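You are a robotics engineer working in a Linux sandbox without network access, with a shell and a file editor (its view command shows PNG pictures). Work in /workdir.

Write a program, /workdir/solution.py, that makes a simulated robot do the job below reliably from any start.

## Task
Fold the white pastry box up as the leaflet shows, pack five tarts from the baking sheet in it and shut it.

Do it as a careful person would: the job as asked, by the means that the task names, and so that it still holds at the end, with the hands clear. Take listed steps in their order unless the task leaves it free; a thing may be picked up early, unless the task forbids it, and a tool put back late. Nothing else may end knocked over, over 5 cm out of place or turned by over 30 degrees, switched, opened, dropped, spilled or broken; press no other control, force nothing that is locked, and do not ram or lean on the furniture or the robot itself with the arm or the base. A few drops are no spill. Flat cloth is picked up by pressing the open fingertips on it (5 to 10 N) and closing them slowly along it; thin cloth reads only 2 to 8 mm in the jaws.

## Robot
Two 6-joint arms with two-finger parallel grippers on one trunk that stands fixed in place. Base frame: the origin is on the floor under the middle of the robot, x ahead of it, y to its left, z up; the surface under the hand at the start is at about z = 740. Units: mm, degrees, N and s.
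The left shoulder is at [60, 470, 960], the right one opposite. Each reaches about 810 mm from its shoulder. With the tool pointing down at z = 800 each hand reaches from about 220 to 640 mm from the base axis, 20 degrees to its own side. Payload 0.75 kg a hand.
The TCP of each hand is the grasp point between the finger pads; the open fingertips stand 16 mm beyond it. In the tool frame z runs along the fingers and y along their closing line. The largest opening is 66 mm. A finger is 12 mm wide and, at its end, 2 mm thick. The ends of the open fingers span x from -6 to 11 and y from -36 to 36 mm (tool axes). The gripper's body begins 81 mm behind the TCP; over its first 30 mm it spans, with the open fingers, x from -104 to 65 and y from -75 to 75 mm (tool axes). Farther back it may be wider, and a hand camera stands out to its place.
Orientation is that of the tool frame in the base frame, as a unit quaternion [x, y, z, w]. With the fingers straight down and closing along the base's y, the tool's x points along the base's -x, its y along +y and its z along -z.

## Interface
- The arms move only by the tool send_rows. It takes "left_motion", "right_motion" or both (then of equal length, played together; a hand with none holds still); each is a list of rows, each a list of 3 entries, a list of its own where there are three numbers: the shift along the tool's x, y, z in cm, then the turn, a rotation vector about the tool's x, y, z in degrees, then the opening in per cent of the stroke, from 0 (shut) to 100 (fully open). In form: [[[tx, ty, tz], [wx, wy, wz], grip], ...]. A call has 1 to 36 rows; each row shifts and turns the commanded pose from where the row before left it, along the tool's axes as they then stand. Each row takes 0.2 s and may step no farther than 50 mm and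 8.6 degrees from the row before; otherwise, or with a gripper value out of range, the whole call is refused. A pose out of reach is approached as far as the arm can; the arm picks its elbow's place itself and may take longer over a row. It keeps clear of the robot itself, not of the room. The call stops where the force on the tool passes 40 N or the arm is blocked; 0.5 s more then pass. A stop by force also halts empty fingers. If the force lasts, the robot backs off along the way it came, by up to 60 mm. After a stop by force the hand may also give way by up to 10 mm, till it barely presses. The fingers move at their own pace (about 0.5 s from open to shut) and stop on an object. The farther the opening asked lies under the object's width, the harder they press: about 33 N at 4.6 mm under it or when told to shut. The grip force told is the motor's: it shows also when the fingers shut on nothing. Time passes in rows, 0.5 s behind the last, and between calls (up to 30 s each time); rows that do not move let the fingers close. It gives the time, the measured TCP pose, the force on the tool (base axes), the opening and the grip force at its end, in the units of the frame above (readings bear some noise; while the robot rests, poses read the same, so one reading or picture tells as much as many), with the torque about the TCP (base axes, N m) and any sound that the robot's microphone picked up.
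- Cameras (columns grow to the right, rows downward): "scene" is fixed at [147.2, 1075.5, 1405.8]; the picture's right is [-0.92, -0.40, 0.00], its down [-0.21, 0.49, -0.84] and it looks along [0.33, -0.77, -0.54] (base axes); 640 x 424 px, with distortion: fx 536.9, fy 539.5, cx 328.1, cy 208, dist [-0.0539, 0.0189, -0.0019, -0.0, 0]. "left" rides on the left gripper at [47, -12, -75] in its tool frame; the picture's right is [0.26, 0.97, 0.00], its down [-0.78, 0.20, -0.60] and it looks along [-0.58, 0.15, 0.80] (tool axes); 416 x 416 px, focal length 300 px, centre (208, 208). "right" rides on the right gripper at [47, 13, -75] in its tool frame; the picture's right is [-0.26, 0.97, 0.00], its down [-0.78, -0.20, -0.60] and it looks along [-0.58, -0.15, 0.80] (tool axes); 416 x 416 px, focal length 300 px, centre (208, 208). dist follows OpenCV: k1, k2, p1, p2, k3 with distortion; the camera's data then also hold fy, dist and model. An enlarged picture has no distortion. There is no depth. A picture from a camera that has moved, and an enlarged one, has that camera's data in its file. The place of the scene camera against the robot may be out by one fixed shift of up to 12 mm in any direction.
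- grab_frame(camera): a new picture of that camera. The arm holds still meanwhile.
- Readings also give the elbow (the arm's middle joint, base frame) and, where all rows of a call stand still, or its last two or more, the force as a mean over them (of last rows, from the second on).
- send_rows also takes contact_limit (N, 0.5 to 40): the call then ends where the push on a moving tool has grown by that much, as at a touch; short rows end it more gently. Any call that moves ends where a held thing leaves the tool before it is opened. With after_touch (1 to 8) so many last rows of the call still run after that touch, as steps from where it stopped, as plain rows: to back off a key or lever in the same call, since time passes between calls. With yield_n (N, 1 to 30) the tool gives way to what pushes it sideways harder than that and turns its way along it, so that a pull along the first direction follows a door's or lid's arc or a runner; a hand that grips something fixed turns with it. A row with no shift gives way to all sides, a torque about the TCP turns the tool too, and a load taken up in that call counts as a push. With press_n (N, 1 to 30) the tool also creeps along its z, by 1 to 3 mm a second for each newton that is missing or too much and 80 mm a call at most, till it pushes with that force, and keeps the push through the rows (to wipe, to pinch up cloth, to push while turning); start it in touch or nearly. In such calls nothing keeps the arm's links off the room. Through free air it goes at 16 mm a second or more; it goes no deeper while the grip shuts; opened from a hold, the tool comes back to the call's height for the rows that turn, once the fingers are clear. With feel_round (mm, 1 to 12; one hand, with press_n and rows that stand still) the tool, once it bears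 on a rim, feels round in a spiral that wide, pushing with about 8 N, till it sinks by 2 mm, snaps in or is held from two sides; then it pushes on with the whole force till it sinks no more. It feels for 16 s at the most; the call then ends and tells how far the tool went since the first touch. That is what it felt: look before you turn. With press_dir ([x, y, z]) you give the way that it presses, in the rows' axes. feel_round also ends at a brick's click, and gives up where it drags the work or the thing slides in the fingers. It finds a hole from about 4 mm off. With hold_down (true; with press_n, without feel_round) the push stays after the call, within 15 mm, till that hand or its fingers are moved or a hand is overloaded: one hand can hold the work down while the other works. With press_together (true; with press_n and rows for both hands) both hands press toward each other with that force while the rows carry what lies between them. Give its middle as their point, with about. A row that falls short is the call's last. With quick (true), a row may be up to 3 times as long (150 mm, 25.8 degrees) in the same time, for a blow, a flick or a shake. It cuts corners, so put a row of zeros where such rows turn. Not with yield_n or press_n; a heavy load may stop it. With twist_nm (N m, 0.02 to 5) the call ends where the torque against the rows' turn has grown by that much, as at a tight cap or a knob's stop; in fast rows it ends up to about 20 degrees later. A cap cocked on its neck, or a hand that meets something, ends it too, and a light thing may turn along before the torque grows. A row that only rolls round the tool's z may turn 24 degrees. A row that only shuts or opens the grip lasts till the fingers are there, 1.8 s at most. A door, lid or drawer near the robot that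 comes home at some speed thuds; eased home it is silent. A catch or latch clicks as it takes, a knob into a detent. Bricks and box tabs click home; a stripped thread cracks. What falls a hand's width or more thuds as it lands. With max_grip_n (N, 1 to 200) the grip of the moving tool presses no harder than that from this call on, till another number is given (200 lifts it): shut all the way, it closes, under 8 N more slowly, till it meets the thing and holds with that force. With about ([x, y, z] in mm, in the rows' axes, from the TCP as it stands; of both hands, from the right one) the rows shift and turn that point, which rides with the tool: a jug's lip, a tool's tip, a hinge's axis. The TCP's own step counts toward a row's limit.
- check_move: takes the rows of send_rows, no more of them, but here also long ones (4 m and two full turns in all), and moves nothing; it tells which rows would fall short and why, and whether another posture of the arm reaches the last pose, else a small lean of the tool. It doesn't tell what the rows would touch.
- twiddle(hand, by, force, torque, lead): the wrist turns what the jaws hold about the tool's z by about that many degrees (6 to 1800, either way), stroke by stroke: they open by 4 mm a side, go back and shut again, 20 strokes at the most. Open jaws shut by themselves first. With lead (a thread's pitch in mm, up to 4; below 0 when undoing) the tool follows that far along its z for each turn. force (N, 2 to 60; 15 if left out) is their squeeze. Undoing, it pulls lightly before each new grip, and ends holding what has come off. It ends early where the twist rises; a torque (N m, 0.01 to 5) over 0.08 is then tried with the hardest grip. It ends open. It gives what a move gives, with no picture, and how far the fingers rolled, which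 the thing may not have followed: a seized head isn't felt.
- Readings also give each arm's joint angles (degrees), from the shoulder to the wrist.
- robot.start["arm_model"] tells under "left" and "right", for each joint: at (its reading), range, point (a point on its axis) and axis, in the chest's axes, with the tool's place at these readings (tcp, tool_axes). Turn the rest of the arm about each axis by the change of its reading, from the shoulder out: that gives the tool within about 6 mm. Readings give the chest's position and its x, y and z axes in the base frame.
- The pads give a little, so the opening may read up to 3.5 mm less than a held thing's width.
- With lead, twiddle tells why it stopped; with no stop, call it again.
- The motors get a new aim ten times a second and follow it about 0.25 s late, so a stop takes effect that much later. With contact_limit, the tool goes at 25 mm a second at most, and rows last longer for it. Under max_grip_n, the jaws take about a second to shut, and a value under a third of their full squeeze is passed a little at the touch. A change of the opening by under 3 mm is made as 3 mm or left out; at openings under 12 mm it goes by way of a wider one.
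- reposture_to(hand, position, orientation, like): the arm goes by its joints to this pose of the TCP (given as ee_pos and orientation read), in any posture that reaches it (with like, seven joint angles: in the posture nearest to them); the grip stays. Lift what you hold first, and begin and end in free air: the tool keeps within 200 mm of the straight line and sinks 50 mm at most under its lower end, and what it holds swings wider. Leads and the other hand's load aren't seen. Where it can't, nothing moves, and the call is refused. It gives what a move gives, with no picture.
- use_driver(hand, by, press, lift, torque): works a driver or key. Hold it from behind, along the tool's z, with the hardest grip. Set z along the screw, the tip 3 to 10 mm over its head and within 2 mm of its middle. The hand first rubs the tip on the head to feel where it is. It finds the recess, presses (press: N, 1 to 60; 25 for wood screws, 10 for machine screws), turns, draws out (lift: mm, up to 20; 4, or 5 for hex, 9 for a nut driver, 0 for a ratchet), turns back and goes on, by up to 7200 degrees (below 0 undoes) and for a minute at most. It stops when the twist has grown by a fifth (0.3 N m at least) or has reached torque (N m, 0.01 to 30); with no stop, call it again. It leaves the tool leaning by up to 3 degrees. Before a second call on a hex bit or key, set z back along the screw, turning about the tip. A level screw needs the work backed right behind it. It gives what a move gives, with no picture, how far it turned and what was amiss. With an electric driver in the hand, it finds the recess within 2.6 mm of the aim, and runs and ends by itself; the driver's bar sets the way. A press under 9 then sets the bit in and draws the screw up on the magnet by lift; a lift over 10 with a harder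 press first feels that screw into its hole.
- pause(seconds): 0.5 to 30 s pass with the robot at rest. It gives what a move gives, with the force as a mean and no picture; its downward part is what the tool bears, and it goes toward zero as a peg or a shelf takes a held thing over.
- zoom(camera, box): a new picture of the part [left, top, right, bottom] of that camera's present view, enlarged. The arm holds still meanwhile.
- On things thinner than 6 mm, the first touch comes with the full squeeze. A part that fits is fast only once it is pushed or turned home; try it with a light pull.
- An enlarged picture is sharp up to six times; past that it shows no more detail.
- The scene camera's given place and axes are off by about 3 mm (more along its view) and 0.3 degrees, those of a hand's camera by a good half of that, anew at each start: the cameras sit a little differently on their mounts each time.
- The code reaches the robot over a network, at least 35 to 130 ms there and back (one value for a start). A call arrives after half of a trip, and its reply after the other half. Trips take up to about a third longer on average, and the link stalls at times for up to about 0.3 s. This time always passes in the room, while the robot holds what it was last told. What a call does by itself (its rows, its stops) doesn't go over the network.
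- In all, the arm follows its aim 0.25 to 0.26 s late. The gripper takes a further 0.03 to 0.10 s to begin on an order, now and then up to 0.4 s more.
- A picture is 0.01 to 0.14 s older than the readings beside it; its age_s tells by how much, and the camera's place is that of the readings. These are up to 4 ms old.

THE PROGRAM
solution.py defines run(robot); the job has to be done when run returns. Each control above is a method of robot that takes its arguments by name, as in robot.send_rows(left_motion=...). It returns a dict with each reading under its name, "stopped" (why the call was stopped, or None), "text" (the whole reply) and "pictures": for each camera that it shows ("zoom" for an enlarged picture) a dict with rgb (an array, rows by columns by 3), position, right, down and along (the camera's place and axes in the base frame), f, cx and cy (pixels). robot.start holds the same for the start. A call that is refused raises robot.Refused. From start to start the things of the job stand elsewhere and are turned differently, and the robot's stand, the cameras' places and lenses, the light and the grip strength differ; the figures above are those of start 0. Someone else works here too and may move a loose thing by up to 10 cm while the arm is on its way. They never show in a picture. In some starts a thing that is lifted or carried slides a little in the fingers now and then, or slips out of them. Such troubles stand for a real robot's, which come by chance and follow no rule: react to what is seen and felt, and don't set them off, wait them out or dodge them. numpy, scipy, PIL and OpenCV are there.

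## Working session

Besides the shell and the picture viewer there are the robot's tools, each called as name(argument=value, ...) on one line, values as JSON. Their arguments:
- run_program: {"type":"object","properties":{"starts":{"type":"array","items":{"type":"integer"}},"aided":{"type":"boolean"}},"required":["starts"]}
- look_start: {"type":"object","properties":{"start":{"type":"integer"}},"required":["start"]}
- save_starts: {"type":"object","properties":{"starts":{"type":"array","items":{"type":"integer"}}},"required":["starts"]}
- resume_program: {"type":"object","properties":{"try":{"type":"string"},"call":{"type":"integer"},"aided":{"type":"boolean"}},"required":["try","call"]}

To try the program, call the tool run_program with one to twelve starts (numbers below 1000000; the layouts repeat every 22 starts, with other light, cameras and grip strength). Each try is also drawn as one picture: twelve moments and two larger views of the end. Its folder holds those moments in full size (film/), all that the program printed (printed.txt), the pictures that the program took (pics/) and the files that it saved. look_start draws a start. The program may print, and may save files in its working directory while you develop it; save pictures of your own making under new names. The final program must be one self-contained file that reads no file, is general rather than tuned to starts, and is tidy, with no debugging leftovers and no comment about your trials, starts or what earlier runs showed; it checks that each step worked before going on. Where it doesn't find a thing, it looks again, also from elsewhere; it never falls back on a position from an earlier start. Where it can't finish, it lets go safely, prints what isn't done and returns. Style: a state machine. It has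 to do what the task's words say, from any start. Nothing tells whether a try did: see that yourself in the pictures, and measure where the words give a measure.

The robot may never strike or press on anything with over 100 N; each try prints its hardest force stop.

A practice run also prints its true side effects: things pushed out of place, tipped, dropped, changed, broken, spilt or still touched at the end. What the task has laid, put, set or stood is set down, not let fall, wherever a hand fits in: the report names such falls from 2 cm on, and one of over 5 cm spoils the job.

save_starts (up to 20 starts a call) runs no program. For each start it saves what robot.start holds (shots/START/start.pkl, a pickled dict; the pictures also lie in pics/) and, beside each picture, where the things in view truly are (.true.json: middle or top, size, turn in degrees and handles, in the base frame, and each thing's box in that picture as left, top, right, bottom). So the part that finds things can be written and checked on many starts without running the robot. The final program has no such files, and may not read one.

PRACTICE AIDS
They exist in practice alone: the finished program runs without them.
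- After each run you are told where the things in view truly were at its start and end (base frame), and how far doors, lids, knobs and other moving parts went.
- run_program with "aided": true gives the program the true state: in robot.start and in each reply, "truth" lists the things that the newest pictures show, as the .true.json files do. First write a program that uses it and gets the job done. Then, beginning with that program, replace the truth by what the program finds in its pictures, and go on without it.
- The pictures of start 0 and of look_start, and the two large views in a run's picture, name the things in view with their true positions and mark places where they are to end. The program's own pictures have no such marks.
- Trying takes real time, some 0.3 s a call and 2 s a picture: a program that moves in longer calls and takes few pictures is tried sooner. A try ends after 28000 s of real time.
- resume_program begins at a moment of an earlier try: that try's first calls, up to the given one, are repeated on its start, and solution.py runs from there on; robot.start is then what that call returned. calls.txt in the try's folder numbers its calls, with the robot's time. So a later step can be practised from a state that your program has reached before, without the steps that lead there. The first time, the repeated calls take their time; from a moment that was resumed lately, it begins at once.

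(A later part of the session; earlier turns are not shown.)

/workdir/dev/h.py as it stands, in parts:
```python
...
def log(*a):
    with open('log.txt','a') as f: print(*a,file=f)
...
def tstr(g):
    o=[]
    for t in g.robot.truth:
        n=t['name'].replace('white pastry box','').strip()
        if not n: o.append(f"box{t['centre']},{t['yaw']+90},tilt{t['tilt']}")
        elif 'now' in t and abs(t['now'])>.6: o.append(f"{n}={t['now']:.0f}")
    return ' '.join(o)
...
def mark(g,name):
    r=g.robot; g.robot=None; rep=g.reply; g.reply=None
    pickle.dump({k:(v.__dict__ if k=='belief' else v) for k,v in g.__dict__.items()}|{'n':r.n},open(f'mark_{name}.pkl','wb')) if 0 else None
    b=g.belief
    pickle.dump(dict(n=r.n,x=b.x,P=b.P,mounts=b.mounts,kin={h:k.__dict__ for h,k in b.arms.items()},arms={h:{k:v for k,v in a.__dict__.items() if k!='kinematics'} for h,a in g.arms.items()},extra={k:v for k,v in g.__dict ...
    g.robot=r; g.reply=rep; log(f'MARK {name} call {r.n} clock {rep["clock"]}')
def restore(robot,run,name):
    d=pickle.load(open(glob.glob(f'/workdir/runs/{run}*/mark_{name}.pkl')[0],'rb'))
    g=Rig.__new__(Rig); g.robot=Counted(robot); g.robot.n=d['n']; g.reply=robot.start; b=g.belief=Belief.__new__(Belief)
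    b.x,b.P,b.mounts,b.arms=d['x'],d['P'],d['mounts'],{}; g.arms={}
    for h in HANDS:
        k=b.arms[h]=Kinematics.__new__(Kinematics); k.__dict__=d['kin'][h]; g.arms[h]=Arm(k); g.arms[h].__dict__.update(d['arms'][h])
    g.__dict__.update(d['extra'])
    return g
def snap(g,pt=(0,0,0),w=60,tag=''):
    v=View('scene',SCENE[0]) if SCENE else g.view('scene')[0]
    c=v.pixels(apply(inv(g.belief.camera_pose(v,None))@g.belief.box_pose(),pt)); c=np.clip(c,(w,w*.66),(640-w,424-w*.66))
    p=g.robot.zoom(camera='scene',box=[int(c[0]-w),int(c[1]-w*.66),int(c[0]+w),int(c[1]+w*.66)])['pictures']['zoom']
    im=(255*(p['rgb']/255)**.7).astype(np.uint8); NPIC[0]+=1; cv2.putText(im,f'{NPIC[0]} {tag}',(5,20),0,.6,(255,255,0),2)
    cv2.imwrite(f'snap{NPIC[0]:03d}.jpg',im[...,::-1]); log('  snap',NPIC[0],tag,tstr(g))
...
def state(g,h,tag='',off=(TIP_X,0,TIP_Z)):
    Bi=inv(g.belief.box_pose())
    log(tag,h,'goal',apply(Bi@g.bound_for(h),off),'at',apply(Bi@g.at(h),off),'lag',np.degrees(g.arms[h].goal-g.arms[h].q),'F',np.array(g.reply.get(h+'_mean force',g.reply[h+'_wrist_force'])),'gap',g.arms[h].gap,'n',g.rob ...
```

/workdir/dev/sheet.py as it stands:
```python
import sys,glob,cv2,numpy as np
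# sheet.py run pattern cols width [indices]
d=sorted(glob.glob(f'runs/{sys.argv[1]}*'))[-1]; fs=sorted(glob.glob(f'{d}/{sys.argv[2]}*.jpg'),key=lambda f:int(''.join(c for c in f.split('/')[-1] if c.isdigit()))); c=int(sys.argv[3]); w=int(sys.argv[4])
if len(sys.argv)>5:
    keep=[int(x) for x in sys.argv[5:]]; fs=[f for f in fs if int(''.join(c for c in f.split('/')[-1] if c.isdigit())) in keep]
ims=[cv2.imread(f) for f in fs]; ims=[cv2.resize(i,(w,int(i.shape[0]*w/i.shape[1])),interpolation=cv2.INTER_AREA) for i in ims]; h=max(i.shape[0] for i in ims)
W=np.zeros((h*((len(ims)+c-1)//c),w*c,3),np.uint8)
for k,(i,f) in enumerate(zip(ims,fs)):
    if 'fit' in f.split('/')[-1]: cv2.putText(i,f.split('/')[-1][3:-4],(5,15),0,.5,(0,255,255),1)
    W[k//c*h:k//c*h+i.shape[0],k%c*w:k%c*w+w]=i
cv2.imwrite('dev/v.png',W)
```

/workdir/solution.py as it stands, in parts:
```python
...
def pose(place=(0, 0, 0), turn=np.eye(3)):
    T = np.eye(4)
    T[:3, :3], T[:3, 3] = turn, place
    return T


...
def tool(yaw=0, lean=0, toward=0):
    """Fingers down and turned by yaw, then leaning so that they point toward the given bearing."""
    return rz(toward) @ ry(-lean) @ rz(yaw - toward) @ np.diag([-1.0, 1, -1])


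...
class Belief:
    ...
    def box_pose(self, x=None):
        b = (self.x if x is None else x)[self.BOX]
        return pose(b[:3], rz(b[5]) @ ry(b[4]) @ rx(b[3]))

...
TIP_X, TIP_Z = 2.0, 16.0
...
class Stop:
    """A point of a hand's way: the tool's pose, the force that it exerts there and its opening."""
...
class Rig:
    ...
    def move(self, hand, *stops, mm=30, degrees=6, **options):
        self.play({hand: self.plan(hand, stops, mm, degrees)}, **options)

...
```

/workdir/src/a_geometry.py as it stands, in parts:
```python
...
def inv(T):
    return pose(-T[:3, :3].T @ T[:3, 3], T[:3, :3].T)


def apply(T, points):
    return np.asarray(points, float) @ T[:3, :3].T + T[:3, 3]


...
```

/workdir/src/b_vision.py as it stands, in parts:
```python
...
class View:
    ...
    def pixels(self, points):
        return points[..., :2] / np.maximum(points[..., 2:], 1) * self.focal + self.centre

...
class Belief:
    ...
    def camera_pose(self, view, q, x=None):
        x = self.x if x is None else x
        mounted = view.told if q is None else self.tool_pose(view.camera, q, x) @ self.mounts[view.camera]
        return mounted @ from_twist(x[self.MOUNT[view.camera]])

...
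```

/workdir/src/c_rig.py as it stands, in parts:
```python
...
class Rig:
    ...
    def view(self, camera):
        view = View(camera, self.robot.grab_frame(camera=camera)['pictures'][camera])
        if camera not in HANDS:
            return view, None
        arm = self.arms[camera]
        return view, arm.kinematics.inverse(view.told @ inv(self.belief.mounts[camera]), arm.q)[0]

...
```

View /workdir/dev/v.png

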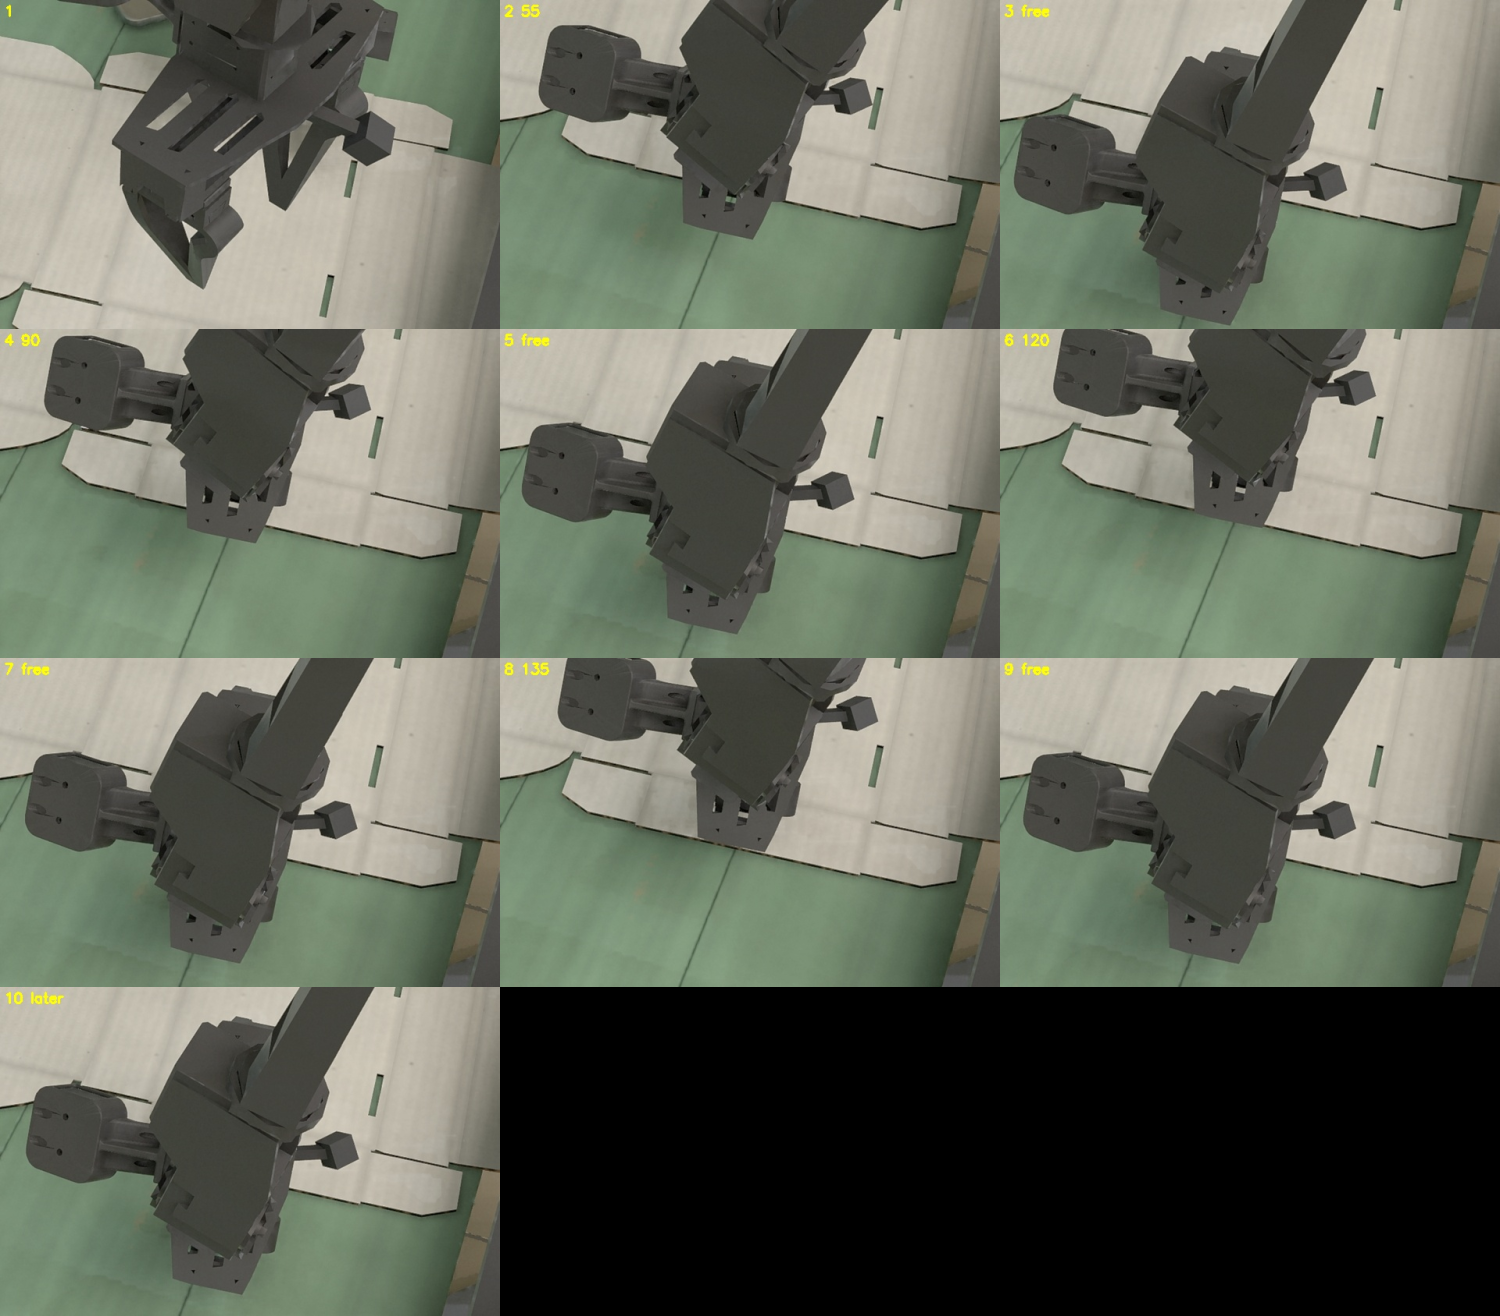

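View /workdir/dev/leaf.png

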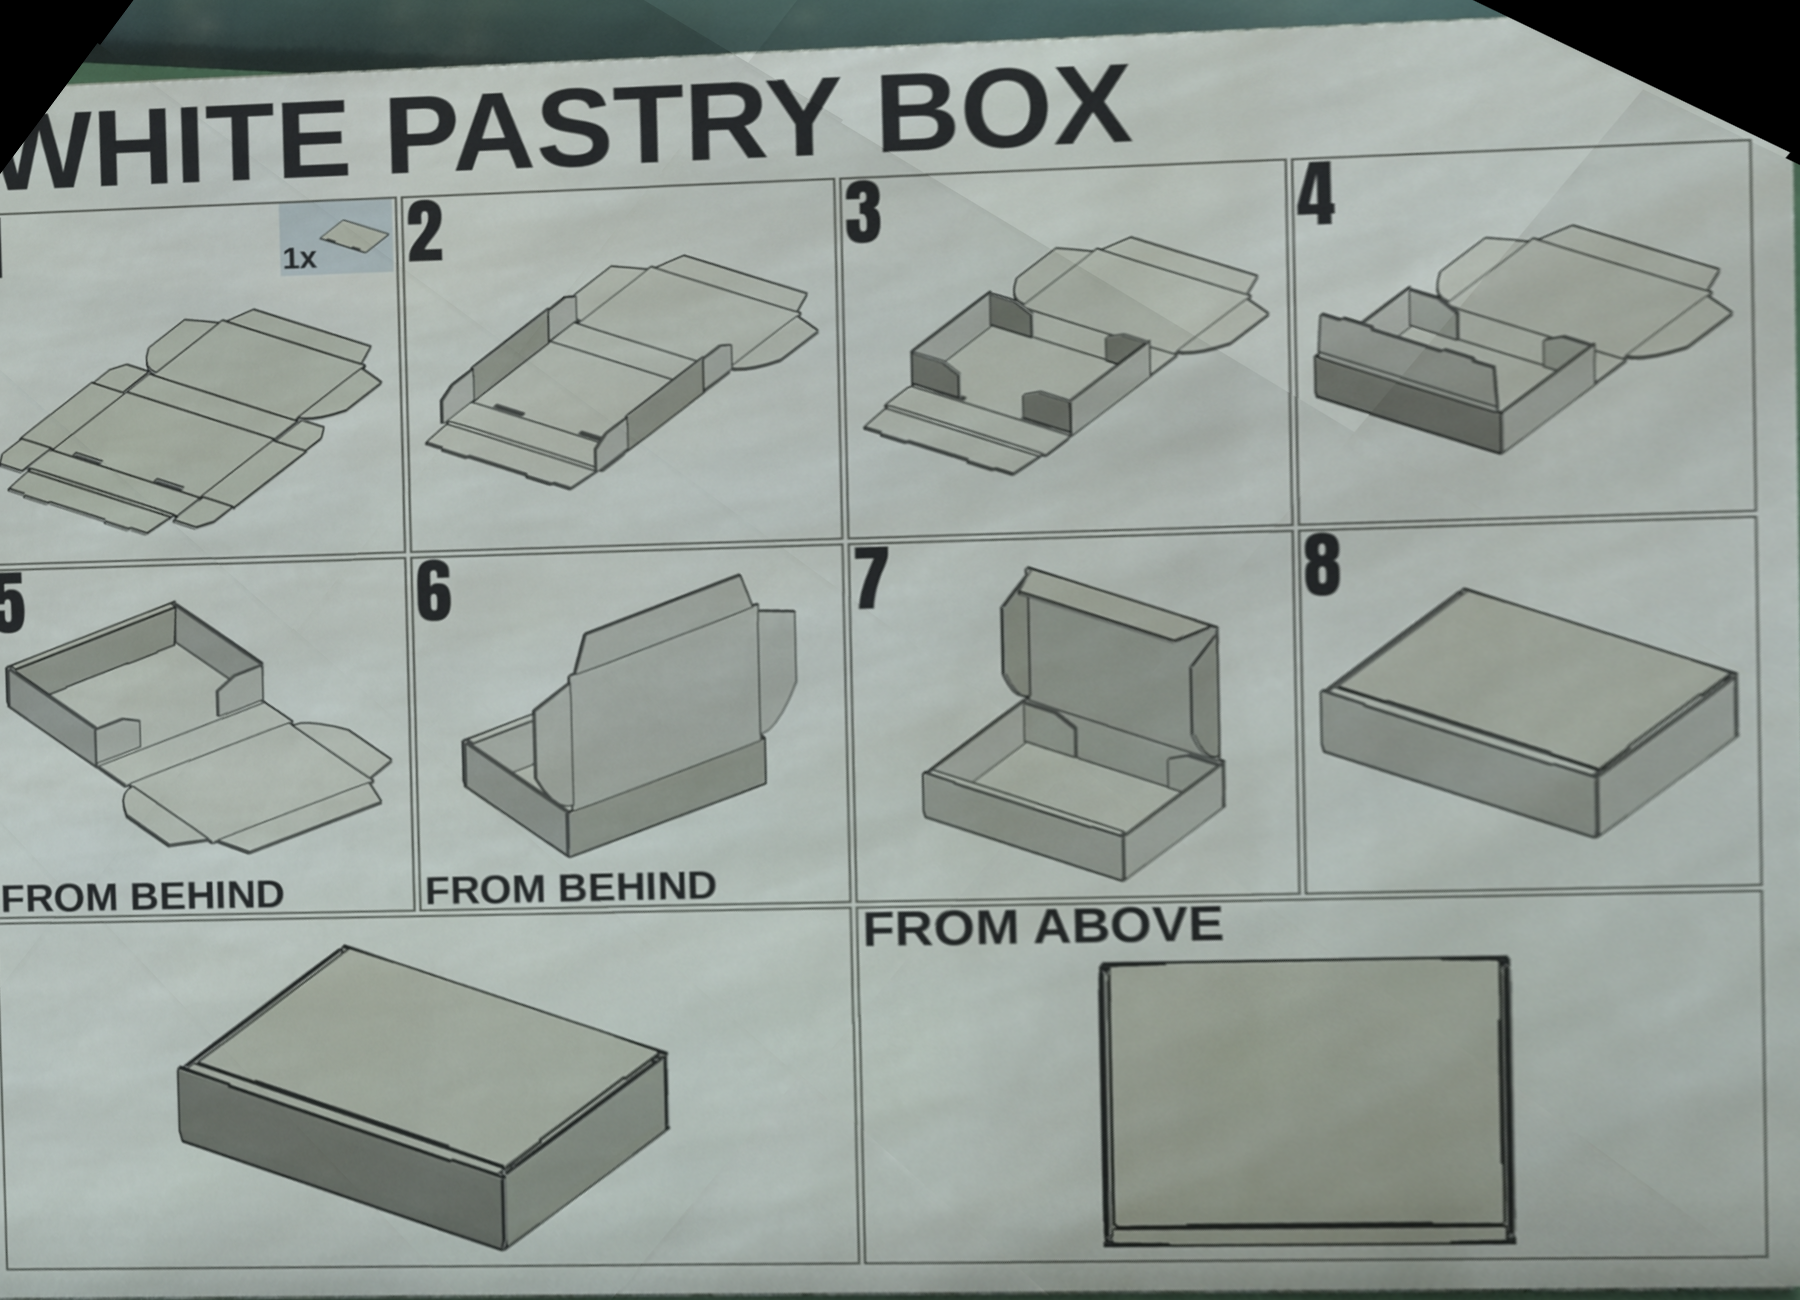

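View /workdir/start0/pics/000_scene.png

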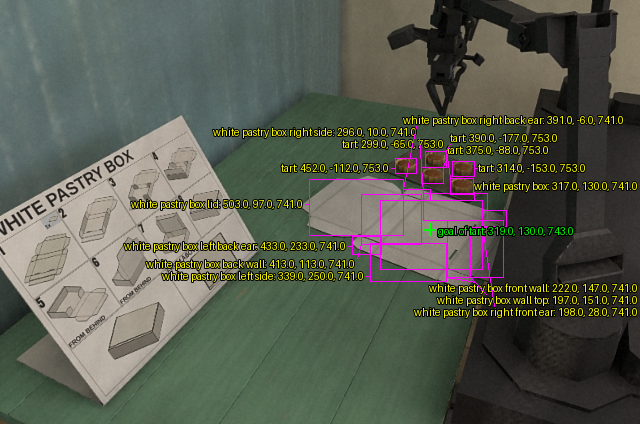

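```bash
cd /workdir && cat > dev/e5.py <<'EOF'
def cs(a): return np.cos(np.radians(a)),np.sin(np.radians(a))
def run(robot):
    g=restore(robot,'010','hold'); b=g.belief
    def tip(p,R,y=0,F=(0,0,0),o=None):
        B=b.box_pose(); return Stop(B@pose(np.array(p)-R@np.array([TIP_X,y,TIP_Z]),R),B[:3,:3]@np.array(F,float),o)
    R=tool(0,50,-90); o=(TIP_X,34,TIP_Z)
    g.move('left',tip((0,158,80),R,34),tip((0,158,15),R,34));  state(g,'left','',o)
    g.move('left',tip((0,156,-1),R,34),tip((0,156,-1),R,34,(0,0,-3)),mm=3); state(g,'left','',o)
    g.move('left',tip((0,143,-1),R,34,(0,-5,-3)),mm=2); state(g,'left','',o)
    g.move('left',tip((0,141,-1),R,34,(0,-7,0)),mm=2); state(g,'left','',o); snap(g,(0,120,0),tag='push')
    def arc(a,r,f=0): c,s=cs(a); return tip((0,99+r*c,r*s),R,34,(0,-f*c,-f*s))
    for lo,hi in ((3,12),(15,28),(31,44),(47,56)):
        g.move('left',*[arc(a,42,7) for a in range(lo,hi,4)],mm=4); state(g,'left',hi,o); snap(g,(0,120,0),tag=hi)
    g.move('left',arc(55,58),tip((0,165,30),R,34),tip((0,160,5),R,34),mm=8); snap(g,(0,120,0),tag='free')
    for top in (90,120,135):
        g.move('left',tip((0,135,7),R,34),*[arc(a-5,30) for a in range(30,top+1,5)],mm=6); state(g,'left',top,o); snap(g,(0,120,0),tag=top)
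        g.move('left',*[arc(a,30) for a in range(top,25,-10)],tip((0,150,10),R,34),mm=8); snap(g,(0,120,0),tag='free')
        if top==90: mark(g,'w60')
    g.robot.pause(seconds=15); snap(g,(0,120,0),tag='later'); mark(g,'w')
EOF
cat > dev/b.sh <<'EOF'
#!/bin/bash
cd /workdir; cat src/[abc]_* dev/h.py dev/$1.py > solution.py; python -m py_compile solution.py
EOF
chmod +x dev/b.sh; dev/b.sh e5
```

```text
(no output)
```

resume_program(try="010_start12", call=31, aided=true)

```text
start 12: the program ran to its end; ended at 125 s after 42 calls; force stops 0; side effects: tart box is still touched; picture: runs/011_start12/film.png
truly, at the start (base frame, mm): white pastry box middle [340.0, 175.0, 741.0], turned -84.0 degrees; tart middle [380.0, -123.0, 753.0], turned -108.0 degrees; white pastry box inside top [342.0, 176.0, 743.0], turned -84.0 degrees; tart middle [440.0, -69.0, 753.0], turned 172.0 degrees; tart middle [464.0, -156.0, 753.0], turned -148.0 degrees; tart middle [523.0, -102.0, 753.0], turned 132.0 degrees; tart middle [404.0, -209.0, 753.0], turned -68.0 degrees; white pastry box back wall middle [437.0, 185.0, 741.0], turned to -0.0 degrees (shut 90.0, open 0.0); white pastry box left back ear middle [424.0, 306.0, 741.0], turned to 0.0 degrees (shut 90.0, open 0.0); white pastry box lid middle [528.0, 194.0, 741.0], turned to -0.0 degrees (shut 90.0, open 0.0); white pastry box left side middle [329.0, 296.0, 741.0], turned to 0.0 degrees (shut 90.0, open 0.0); white pastry box right back ear middle [448.0, 64.0, 741.0], turned to 0.0 degrees (shut 90.0, open 0.0); white pastry box left lid wing middle [520.0, 305.0, 741.0], turned to 0.0 degrees (shut 90.0, open 0.0); white pastry box right side middle [352.0, 54.0, 741.0], turned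 to 0.0 degrees (shut 90.0, open 0.0); white pastry box front wall middle [244.0, 166.0, 741.0], turned to -0.0 degrees (shut 90.0, open 0.0); white pastry box right lid wing middle [541.0, 83.0, 741.0], turned to 0.0 degrees (shut 90.0, open 0.0)
truly, at the end (base frame, mm): white pastry box middle [342.0, 170.0, 741.0], turned -85.0 degrees; white pastry box inside top [344.0, 170.0, 743.0], turned -85.0 degrees; tart middle [440.0, -69.0, 753.0], turned 172.0 degrees; tart middle [464.0, -156.0, 753.0], turned -148.0 degrees; tart middle [523.0, -102.0, 753.0], turned 132.0 degrees; tart middle [404.0, -209.0, 753.0], turned -68.0 degrees; white pastry box left side middle [332.0, 291.0, 743.0], turned to 4.4 degrees (shut 90.0, open 0.0); white pastry box right side middle [352.0, 49.0, 741.0], turned to 0.1 degrees (shut 90.0, open 0.0); white pastry box left front ear middle [233.0, 283.0, 743.0], turned to 0.0 degrees (shut 90.0, open 0.0); white pastry box left back ear middle [427.0, 299.0, 743.0], turned to 0.1 degrees (shut 90.0, open 0.0); white pastry box right back ear middle [448.0, 57.0, 742.0], turned to 0.0 degrees (shut 90.0, open 0.0); white pastry box right front ear middle [253.0, 41.0, 742.0], turned to 0.0 degrees (shut 90.0, open 0.0); white pastry box front wall middle [246.0, 162.0, 742.0], turned to 0.0 degrees (shut 90.0, open 0.0); white pastry box back wall middle [438.0, 178.0, 741.0], turned to 0.0 degrees (shut 90.0, open 0.0); white pastry box wall top middle [220.0, 160.0, 742.0], turned to -0.0 degrees (shut 90.0, open 0.0); white pastry box inner wall middle [194.0, 158.0, 742.0], turned to -0.0 degrees (shut 90.0, open 0.0)
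truly, parts that move: white pastry box back wall turns from 90 (shut) to 0 (open) degrees: -0 at the start, -0 to -0 on the way, 0 at the end; white pastry box left back ear turns from 90 (shut) to 0 (open) degrees: 0 at the start, 0 to 0.1 on the way, 0.1 at the end; white pastry box lid turns from 90 (shut) to 0 (open) degrees: -0 at the start, -0 to -0 on the way, -0 at the end; white pastry box left side turns from 90 (shut) to 0 (open) degrees: 0 at the start, 0 to 14.6 on the way, 4.4 at the end; white pastry box right back ear turns from 90 (shut) to 0 (open) degrees: 0 at the start, 0 to 0 on the way, 0 at the end; white pastry box left lid wing turns from 90 (shut) to 0 (open) degrees: 0 at the start, 0 to 0 on the way, -0 at the end; white pastry box right side turns from 90 (shut) to 0 (open) degrees: 0 at the start, 0 to 0.1 on the way, 0.1 at the end; white pastry box front wall turns from 90 (shut) to 0 (open) degrees: -0 at the start, -0 to -0 on the way, 0 at the end
```

```bash
cd /workdir && ls runs | tail -1 && cat runs/011*/log.txt
```

```text
011_start12
 left goal [ -0. 158.  15.] at [  2.5 154.8  16.8] lag [-0.5  0.2  0.1 -1.1 -0.1  0.3] F [-4.2  0.3  4.2] gap 66.0 n 32
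 left goal [ -0. 156.  -1.] at [  1.1 153.4  -1.3] lag [-0.7 -0.   0.2 -0.5  0.3  0.4] F [-0.5 -1.3  4.3] gap 65.3 n 33
 left goal [ -0. 143.  -1.] at [ -0.3 141.2   0.2] lag [-0.1  0.  -0.  -0.4 -0.4 -0.1] F [-3.5 10.5  4.1] gap 66.0 n 34
 left goal [ -0. 141.  -1.] at [  2.2 138.5   1.8] lag [ 0.1  0.   0.1 -0.7 -0.9 -0. ] F [-3.4 15.5 -6.9] gap 66.0 n 35
  snap 1 push box[342.0, 170.0, 741.0],5.0,tilt0 left side=2
12 left goal [ -0.  140.2   8. ] at [  2.8 136.6  11.7] lag [-0.2  0.3  0.1 -0.8 -0.7  0.6] F [  6.6  11.1 -11. ] gap 66.0 n 38
  snap 2 12 box[342.0, 170.0, 741.0],5.0,tilt0 left side=15
28 left goal [ -0.  136.4  19.1] at [ -6.3 123.3  22.4] lag [-2.6  0.4 -0.1 -1.  -0.5  0.3] F [ 4.8 -1.5 -8.7] gap 66.0 n 41
  snap 3 28 box[342.0, 170.0, 741.0],5.0,tilt0 left side=4
44 left goal [ -0.  129.7  28.6] at [ -7.4 119.7  30.2] lag [-2.3  0.3 -0.2 -0.5  0.   0.1] F [ 4.4  0.8 -7. ] gap 66.0 n 44
  snap 4 44 box[342.0, 170.0, 741.0],5.0,tilt0 left side=4
56 left goal [ -0.  123.1  34.4] at [ -8.2 117.7  33.7] lag [-1.7  0.2 -0.5  0.1  0.3  0. ] F [ 0.8  0.5 -6.6] gap 66.0 n 47
  snap 5 56 box[342.0, 170.0, 741.0],5.0,tilt0 left side=4
  snap 6 free box[342.0, 170.0, 741.0],5.0,tilt0 left side=4
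90 left goal [ -0.  101.6  29.9] at [ 1.2 98.9 33. ] lag [-0.5  0.6  0.1 -0.3  0.3 -0.7] F [-0.5  1.8 -7.1] gap 66.0 n 53
  snap 7 90 box[342.0, 170.0, 741.0],5.0,tilt0 left side=4
  snap 8 free box[342.0, 170.0, 741.0],5.0,tilt0 left side=4
MARK w60 call 58 clock 89.3
120 left goal [-0.  86.3 27.2] at [ 0.  83.  28.4] lag [-0.7  0.2  0.1 -0.7  0.4 -0.2] F [-4.2  1.3  4. ] gap 66.0 n 59
  snap 9 120 box[342.0, 170.0, 741.0],5.0,tilt0 left side=4
  snap 10 free box[342.0, 170.0, 741.0],5.0,tilt0 left side=4
135 left goal [-0.  79.7 23. ] at [-0.9 77.1 24.2] lag [-0.5  0.2 -0.2 -0.8  0.   0.4] F [-4.   2.4  4.2] gap 66.0 n 65
  snap 11 135 box[342.0, 170.0, 741.0],5.0,tilt0 left side=4
  snap 12 free box[342.0, 170.0, 741.0],5.0,tilt0 left side=4
  snap 13 later box[342.0, 170.0, 741.0],5.0,tilt0 left side=4
MARK w call 73 clock 109.1
```

```bash
cd /workdir && cat > dev/e6.py <<'EOF'
def cs(a): return np.cos(np.radians(a)),np.sin(np.radians(a))
def run(robot):
    g=restore(robot,'011','w'); b=g.belief
    b.x[b.BOX][[0,1,5]]+=(2,-5,-1)
    def tip(p,R,y=0,F=(0,0,0),o=None):
        B=b.box_pose(); return Stop(B@pose(np.array(p)-R@np.array([TIP_X,y,TIP_Z]),R),B[:3,:3]@np.array(F,float),o)
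    R=tool(0,50,-90); o=(TIP_X,34,TIP_Z)
    g.move('left',tip((0,158,15),R,34));  state(g,'left','',o)
    g.move('left',tip((0,156,-1),R,34),tip((0,156,-1),R,34,(0,0,-2)),mm=3); state(g,'left','',o)
    g.move('left',tip((0,130,-1),R,34,(0,-2,-2)),mm=3); state(g,'left','',o); snap(g,(0,120,0),tag='under')
    def arc(a,r,f=0): c,s=cs(a); return tip((0,99+r*c,r*s),R,34,(0,-f*c,-f*s))
    for top,wait in ((45,0),(45,10),(70,0),(90,0),(90,0),(90,15),(110,0),(130,0),(130,15),(150,0)):
        g.move('left',*[arc(a-3,30) for a in range(10,top+1,5)],mm=6); state(g,'left',top,o)
        if wait: g.robot.pause(seconds=wait)
        snap(g,(0,120,0),tag=top)
        g.move('left',*[arc(a,30) for a in range(top,15,-10)],arc(10,36),mm=8); snap(g,(0,120,0),tag='free')
        if top==70: mark(g,'w70')
    g.robot.pause(seconds=25); snap(g,(0,120,0),tag='later'); mark(g,'w')
EOF
dev/b.sh e6
```

```text
(no output)
```

resume_program(try="011_start12", call=73, aided=true)

```text
start 12: the program crashed; ended at 130 s after 3 calls; force stops 1, the hardest at 40 N; side effects: none; picture: runs/012_start12/film.png
truly, at the start (base frame, mm): white pastry box middle [340.0, 175.0, 741.0], turned -84.0 degrees; tart middle [380.0, -123.0, 753.0], turned -108.0 degrees; white pastry box inside top [342.0, 176.0, 743.0], turned -84.0 degrees; tart middle [440.0, -69.0, 753.0], turned 172.0 degrees; tart middle [464.0, -156.0, 753.0], turned -148.0 degrees; tart middle [523.0, -102.0, 753.0], turned 132.0 degrees; tart middle [404.0, -209.0, 753.0], turned -68.0 degrees; white pastry box back wall middle [437.0, 185.0, 741.0], turned to -0.0 degrees (shut 90.0, open 0.0); white pastry box left back ear middle [424.0, 306.0, 741.0], turned to 0.0 degrees (shut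 90.0, open 0.0); white pastry box lid middle [528.0, 194.0, 741.0], turned to -0.0 degrees (shut 90.0, open 0.0); white pastry box left side middle [329.0, 296.0, 741.0], turned to 0.0 degrees (shut 90.0, open 0.0); white pastry box right back ear middle [448.0, 64.0, 741.0], turned to 0.0 degrees (shut 90.0, open 0.0); white pastry box left lid wing middle [520.0, 305.0, 741.0], turned to 0.0 degrees (shut 90.0, open 0.0); white pastry box right side middle [352.0, 54.0, 741.0], turned to 0.0 degrees (shut 90.0, open 0.0); white pastry box front wall middle [244.0, 166.0, 741.0], turned to -0.0 degrees (shut 90.0, open 0.0); white pastry box right lid wing middle [541.0, 83.0, 741.0], turned to 0.0 degrees (shut 90.0, open 0.0)
truly, at the end (base frame, mm): white pastry box middle [342.0, 170.0, 741.0], turned -85.0 degrees; white pastry box inside top [344.0, 170.0, 743.0], turned -85.0 degrees; tart middle [440.0, -69.0, 753.0], turned 172.0 degrees; tart middle [464.0, -156.0, 753.0], turned -148.0 degrees; tart middle [523.0, -102.0, 753.0], turned 132.0 degrees; tart middle [404.0, -209.0, 753.0], turned -68.0 degrees; white pastry box left side middle [332.0, 291.0, 743.0], turned to 4.4 degrees (shut 90.0, open 0.0); white pastry box right side middle [352.0, 49.0, 742.0], turned to 0.1 degrees (shut 90.0, open 0.0); white pastry box left back ear middle [427.0, 299.0, 743.0], turned to 0.1 degrees (shut 90.0, open 0.0); white pastry box left front ear middle [233.0, 283.0, 743.0], turned to 0.0 degrees (shut 90.0, open 0.0); white pastry box right back ear middle [448.0, 57.0, 742.0], turned to 0.0 degrees (shut 90.0, open 0.0); white pastry box right front ear middle [253.0, 41.0, 742.0], turned to 0.0 degrees (shut 90.0, open 0.0); white pastry box front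 wall middle [246.0, 162.0, 742.0], turned to 0.0 degrees (shut 90.0, open 0.0); white pastry box back wall middle [438.0, 178.0, 742.0], turned to 0.0 degrees (shut 90.0, open 0.0); white pastry box wall top middle [220.0, 160.0, 742.0], turned to -0.0 degrees (shut 90.0, open 0.0); white pastry box inner wall middle [194.0, 158.0, 742.0], turned to -0.0 degrees (shut 90.0, open 0.0)
truly, parts that move: white pastry box back wall turns from 90 (shut) to 0 (open) degrees: -0 at the start, -0 to -0 on the way, 0 at the end; white pastry box left back ear turns from 90 (shut) to 0 (open) degrees: 0 at the start, 0 to 0.1 on the way, 0.1 at the end; white pastry box lid turns from 90 (shut) to 0 (open) degrees: -0 at the start, -0 to -0 on the way, -0 at the end; white pastry box left side turns from 90 (shut) to 0 (open) degrees: 0 at the start, 0 to 14.6 on the way, 4.4 at the end; white pastry box right back ear turns from 90 (shut) to 0 (open) degrees: 0 at the start, 0 to 0 on the way, 0 at the end; white pastry box left lid wing turns from 90 (shut) to 0 (open) degrees: 0 at the start, 0 to 0 on the way, -0 at the end; white pastry box right side turns from 90 (shut) to 0 (open) degrees: 0 at the start, 0 to 0.1 on the way, 0.1 at the end; white pastry box front wall turns from 90 (shut) to 0 (open) degrees: -0 at the start, -0 to -0 on the way, 0 at the end
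Traceback (most recent call last):
  File "solution.py", line 681, in run
    g.move('left',tip((0,130,-1),R,34,(0,-2,-2)),mm=3); state(g,'left','',o); snap(g,(0,120,0),tag='under')
    ~~~~~~^^^^^^^^^^^^^^^^^^^^^^^^^^^^^^^^^^^^^^^^^^^^
  File "solution.py", line 585, in move
    self.play({hand: self.plan(hand, stops, mm, degrees)}, **options)
    ~~~~~~~~~^^^^^^^^^^^^^^^^^^^^^^^^^^^^^^^^^^^^^^^^^^^^^^^^^^^^^^^^
  File "solution.py", line 582, in play
    raise Trouble(f"a move was stopped: {self.reply['stopped']}")
<run_path>.Trouble: a move was stopped: stopped in row 7 (left hand): the force on the tool passed its limit at 40 N (the readings are from after the stop); the commanded pose is now the measured one
```

```bash
cd /workdir && cat runs/012*/log.txt
```

```text
 left goal [  0. 158.  15.] at [ -0.1 155.4  19.4] lag [-0.4  0.8 -0.3 -0.4 -0.3 -0.5] F [-0.5 -0.6 -6.8] gap 66.0 n 74
 left goal [ -0. 156.  -1.] at [ -1.2 153.4  -1.3] lag [-0.6 -0.  -0.2 -0.7  0.1  0.2] F [-2.   0.6  3.9] gap 65.6 n 75
   >> 76 ['stops so far: 1, the hardest at 40 N', 'stopped in row 7 (left hand): the force on the tool passed its limit at 40 N (the readings are from after the stop); the commanded pose is now the measured one']
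```

```bash
cd /workdir && ls runs/012_start12 runs/012_start12/film && tail -5 runs/012_start12/calls.txt | cut -c1-600
```

```text
runs/012_start12:
calls.txt
film
film.png
log.txt
pics
printed.txt
solution.py

runs/012_start12/film:
00_51s.png
01_58s.png
02_64s.png
03_71s.png
04_76s.png
05_81s.png
06_81s.png
07_86s.png
08_95s.png
09_105s.png
10_125s.png
11_130s.png
72 125.0 s grab_frame
73 125.1 s zoom
74 126.1 s send_rows
75 128.5 s send_rows
76 130.4 s send_rows
```

View /workdir/runs/012_start12/film.png

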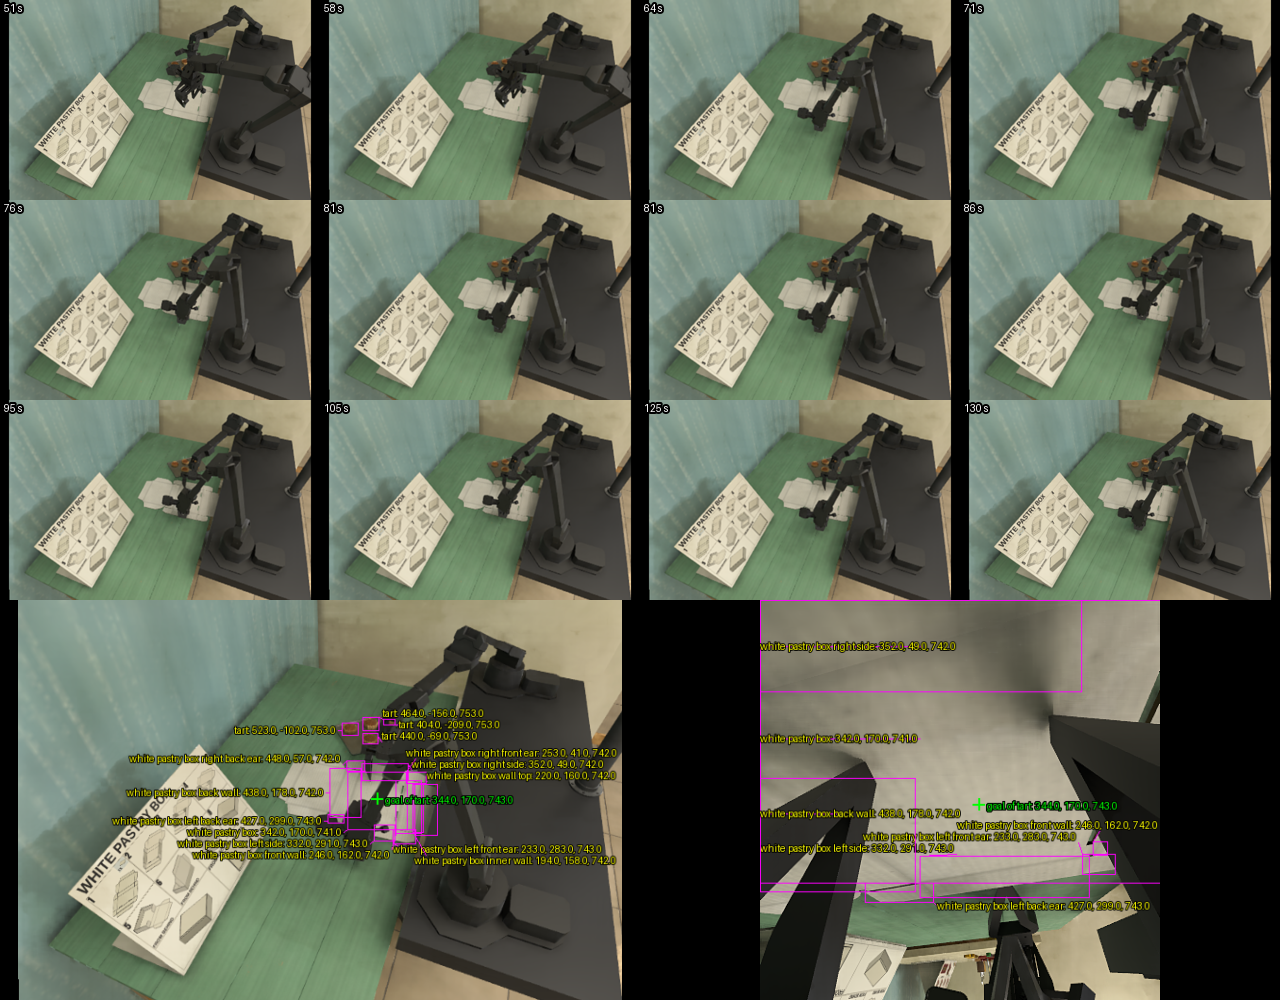

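```bash
cd /workdir && cat >> dev/h.py <<'EOF'
def hsnap(g,cam,pt,w=50,tag=''):
    v,q=g.view(cam)
    c=v.pixels(apply(inv(g.belief.camera_pose(v,q))@g.belief.box_pose(),pt)); c=np.clip(c,(w,w*.66),(416-w,416-w*.66))
    p=g.robot.zoom(camera=cam,box=[int(c[0]-w),int(c[1]-w*.66),int(c[0]+w),int(c[1]+w*.66)])['pictures']['zoom']
    im=(255*(p['rgb']/255)**.6).astype(np.uint8); NPIC[0]+=1; cv2.putText(im,f'{NPIC[0]} {tag}',(5,20),0,.6,(255,255,0),2)
    cv2.imwrite(f'snap{NPIC[0]:03d}.jpg',im[...,::-1]); log('  snap',NPIC[0],tag,tstr(g))
def cs(a): return np.cos(np.radians(a)),np.sin(np.radians(a))
EOF
cat > dev/e6.py <<'EOF'
def run(robot):
    g=restore(robot,'011','w'); b=g.belief
    b.x[b.BOX][[0,1,5]]+=(2,-5,-1)
    def tip(p,R,y=0,F=(0,0,0),o=None):
        B=b.box_pose(); return Stop(B@pose(np.array(p)-R@np.array([TIP_X,y,TIP_Z]),R),B[:3,:3]@np.array(F,float),o)
    R=tool(0,50,-90); o=(TIP_X,34,TIP_Z)
    g.move('left',tip((0,158,15),R,34));  state(g,'left','',o)
    g.move('left',tip((0,156,-1),R,34),mm=3); state(g,'left','',o); hsnap(g,'right',(0,150,0))
    for v in (152,148,144,140,136,132):
        try: g.move('left',tip((0,v,-1),R,34,(0,0,0)),mm=3)
        except Trouble as e: log(e); break
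        finally: state(g,'left',v,o); hsnap(g,'right',(0,150,0),tag=v)
EOF
dev/b.sh e6
```

```text
(no output)
```

resume_program(try="011_start12", call=73, aided=true)

```text
start 12: the program ran to its end; ended at 137 s after 22 calls; force stops 0; side effects: tart box is still touched; tart box left side is still touched; picture: runs/013_start12/film.png
truly, at the start (base frame, mm): white pastry box middle [340.0, 175.0, 741.0], turned -84.0 degrees; tart middle [380.0, -123.0, 753.0], turned -108.0 degrees; white pastry box inside top [342.0, 176.0, 743.0], turned -84.0 degrees; tart middle [440.0, -69.0, 753.0], turned 172.0 degrees; tart middle [464.0, -156.0, 753.0], turned -148.0 degrees; tart middle [523.0, -102.0, 753.0], turned 132.0 degrees; tart middle [404.0, -209.0, 753.0], turned -68.0 degrees; white pastry box back wall middle [437.0, 185.0, 741.0], turned to -0.0 degrees (shut 90.0, open 0.0); white pastry box left back ear middle [424.0, 306.0, 741.0], turned to 0.0 degrees (shut 90.0, open 0.0); white pastry box lid middle [528.0, 194.0, 741.0], turned to -0.0 degrees (shut 90.0, open 0.0); white pastry box left side middle [329.0, 296.0, 741.0], turned to 0.0 degrees (shut 90.0, open 0.0); white pastry box right back ear middle [448.0, 64.0, 741.0], turned to 0.0 degrees (shut 90.0, open 0.0); white pastry box left lid wing middle [520.0, 305.0, 741.0], turned to 0.0 degrees (shut 90.0, open 0.0); white pastry box right side middle [352.0, 54.0, 741.0], turned to 0.0 degrees (shut 90.0, open 0.0); white pastry box front wall middle [244.0, 166.0, 741.0], turned to -0.0 degrees (shut 90.0, open 0.0); white pastry box right lid wing middle [541.0, 83.0, 741.0], turned to 0.0 degrees (shut 90.0, open 0.0)
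truly, at the end (base frame, mm): white pastry box middle [342.0, 170.0, 741.0], turned -85.0 degrees; tart middle [380.0, -123.0, 753.0], turned -108.0 degrees; white pastry box inside top [344.0, 170.0, 743.0], turned -85.0 degrees; tart middle [440.0, -69.0, 753.0], turned 172.0 degrees; tart middle [464.0, -156.0, 753.0], turned -148.0 degrees; tart middle [523.0, -102.0, 753.0], turned 132.0 degrees; tart middle [404.0, -209.0, 753.0], turned -68.0 degrees; white pastry box left side middle [332.0, 291.0, 746.0], turned to 12.0 degrees (shut 90.0, open 0.0); white pastry box right side middle [352.0, 49.0, 741.0], turned to 0.1 degrees (shut 90.0, open 0.0); white pastry box left back ear middle [428.0, 299.0, 746.0], turned to 0.1 degrees (shut 90.0, open 0.0); white pastry box left front ear middle [233.0, 282.0, 746.0], turned to 0.0 degrees (shut 90.0, open 0.0); white pastry box right back ear middle [448.0, 57.0, 742.0], turned to 0.0 degrees (shut 90.0, open 0.0); white pastry box right front ear middle [253.0, 41.0, 742.0], turned to 0.0 degrees (shut 90.0, open 0.0); white pastry box front wall middle [246.0, 162.0, 742.0], turned to 0.0 degrees (shut 90.0, open 0.0); white pastry box back wall middle [438.0, 178.0, 741.0], turned to 0.0 degrees (shut 90.0, open 0.0); white pastry box wall top middle [220.0, 160.0, 742.0], turned to -0.0 degrees (shut 90.0, open 0.0)
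truly, parts that move: white pastry box back wall turns from 90 (shut) to 0 (open) degrees: -0 at the start, -0 to -0 on the way, 0 at the end; white pastry box left back ear turns from 90 (shut) to 0 (open) degrees: 0 at the start, 0 to 0.1 on the way, 0.1 at the end; white pastry box lid turns from 90 (shut) to 0 (open) degrees: -0 at the start, -0 to -0 on the way, -0 at the end; white pastry box left side turns from 90 (shut) to 0 (open) degrees: 0 at the start, 0 to 12 on the way, 12 at the end; white pastry box right back ear turns from 90 (shut) to 0 (open) degrees: 0 at the start, 0 to 0 on the way, 0 at the end; white pastry box left lid wing turns from 90 (shut) to 0 (open) degrees: 0 at the start, 0 to 0 on the way, 0 at the end; white pastry box right side turns from 90 (shut) to 0 (open) degrees: 0 at the start, 0 to 0.1 on the way, 0.1 at the end; white pastry box front wall turns from 90 (shut) to 0 (open) degrees: -0 at the start, -0 to -0 on the way, 0 at the end
```

```bash
cd /workdir && cat runs/013*/log.txt; python dev/sheet.py 013 snap 3 500
```

```text
 left goal [  0. 158.  15.] at [ -0.2 155.1  19.1] lag [-0.5  0.8 -0.3 -0.4 -0.2 -0.1] F [-1.6 -0.9 -5.4] gap 66.0 n 74
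 left goal [ -0. 156.  -1.] at [  0.2 152.8   0.8] lag [-0.5  0.3 -0.2 -0.8 -0.1  0. ] F [-4.9  0.6  4.6] gap 66.0 n 75
  snap 1  box[342.0, 170.0, 741.0],5.0,tilt0 left side=4
152 left goal [ -0. 152.  -1.] at [ -0.1 149.2   0.5] lag [-0.5  0.2 -0.2 -0.9 -0.1  0.5] F [-3.7  0.4  3.5] gap 66.0 n 78
  snap 2 152 box[342.0, 170.0, 741.0],5.0,tilt0 left side=4
148 left goal [ -0. 148.  -1.] at [  0.5 145.2   0.6] lag [-0.4  0.1  0.1 -0.3 -0.3 -0.7] F [-4.5  0.4  3.9] gap 66.0 n 81
  snap 3 148 box[342.0, 170.0, 741.0],5.0,tilt0 left side=4
144 left goal [ -0. 144.  -1.] at [  0.4 142.6   0.5] lag [-0.2  0.3  0.1  0.  -0.1 -0.8] F [-2.6  1.6  2.8] gap 66.0 n 84
  snap 4 144 box[342.0, 170.0, 741.0],5.0,tilt0 left side=6
140 left goal [ -0. 140.  -1.] at [  0.4 140.1   0.1] lag [ 0.   0.2  0.   0.1  0.  -0.8] F [-3.6  3.6  4.2] gap 66.0 n 87
  snap 5 140 box[342.0, 170.0, 741.0],5.0,tilt0 left side=8
136 left goal [ -0. 136.  -1.] at [  0.5 136.6  -0.5] lag [ 0.1  0.1  0.1  0.3  0.1 -1. ] F [-5.3  3.8  3. ] gap 66.0 n 90
  snap 6 136 box[342.0, 170.0, 741.0],5.0,tilt0 left side=10
132 left goal [ -0. 132.  -1.] at [  0.7 133.3  -0.6] lag [ 0.2  0.1  0.1  0.3  0.1 -0.8] F [-4.5  4.6  2.6] gap 66.0 n 93
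  snap 7 132 box[342.0, 170.0, 741.0],5.0,tilt0 left side=12
```

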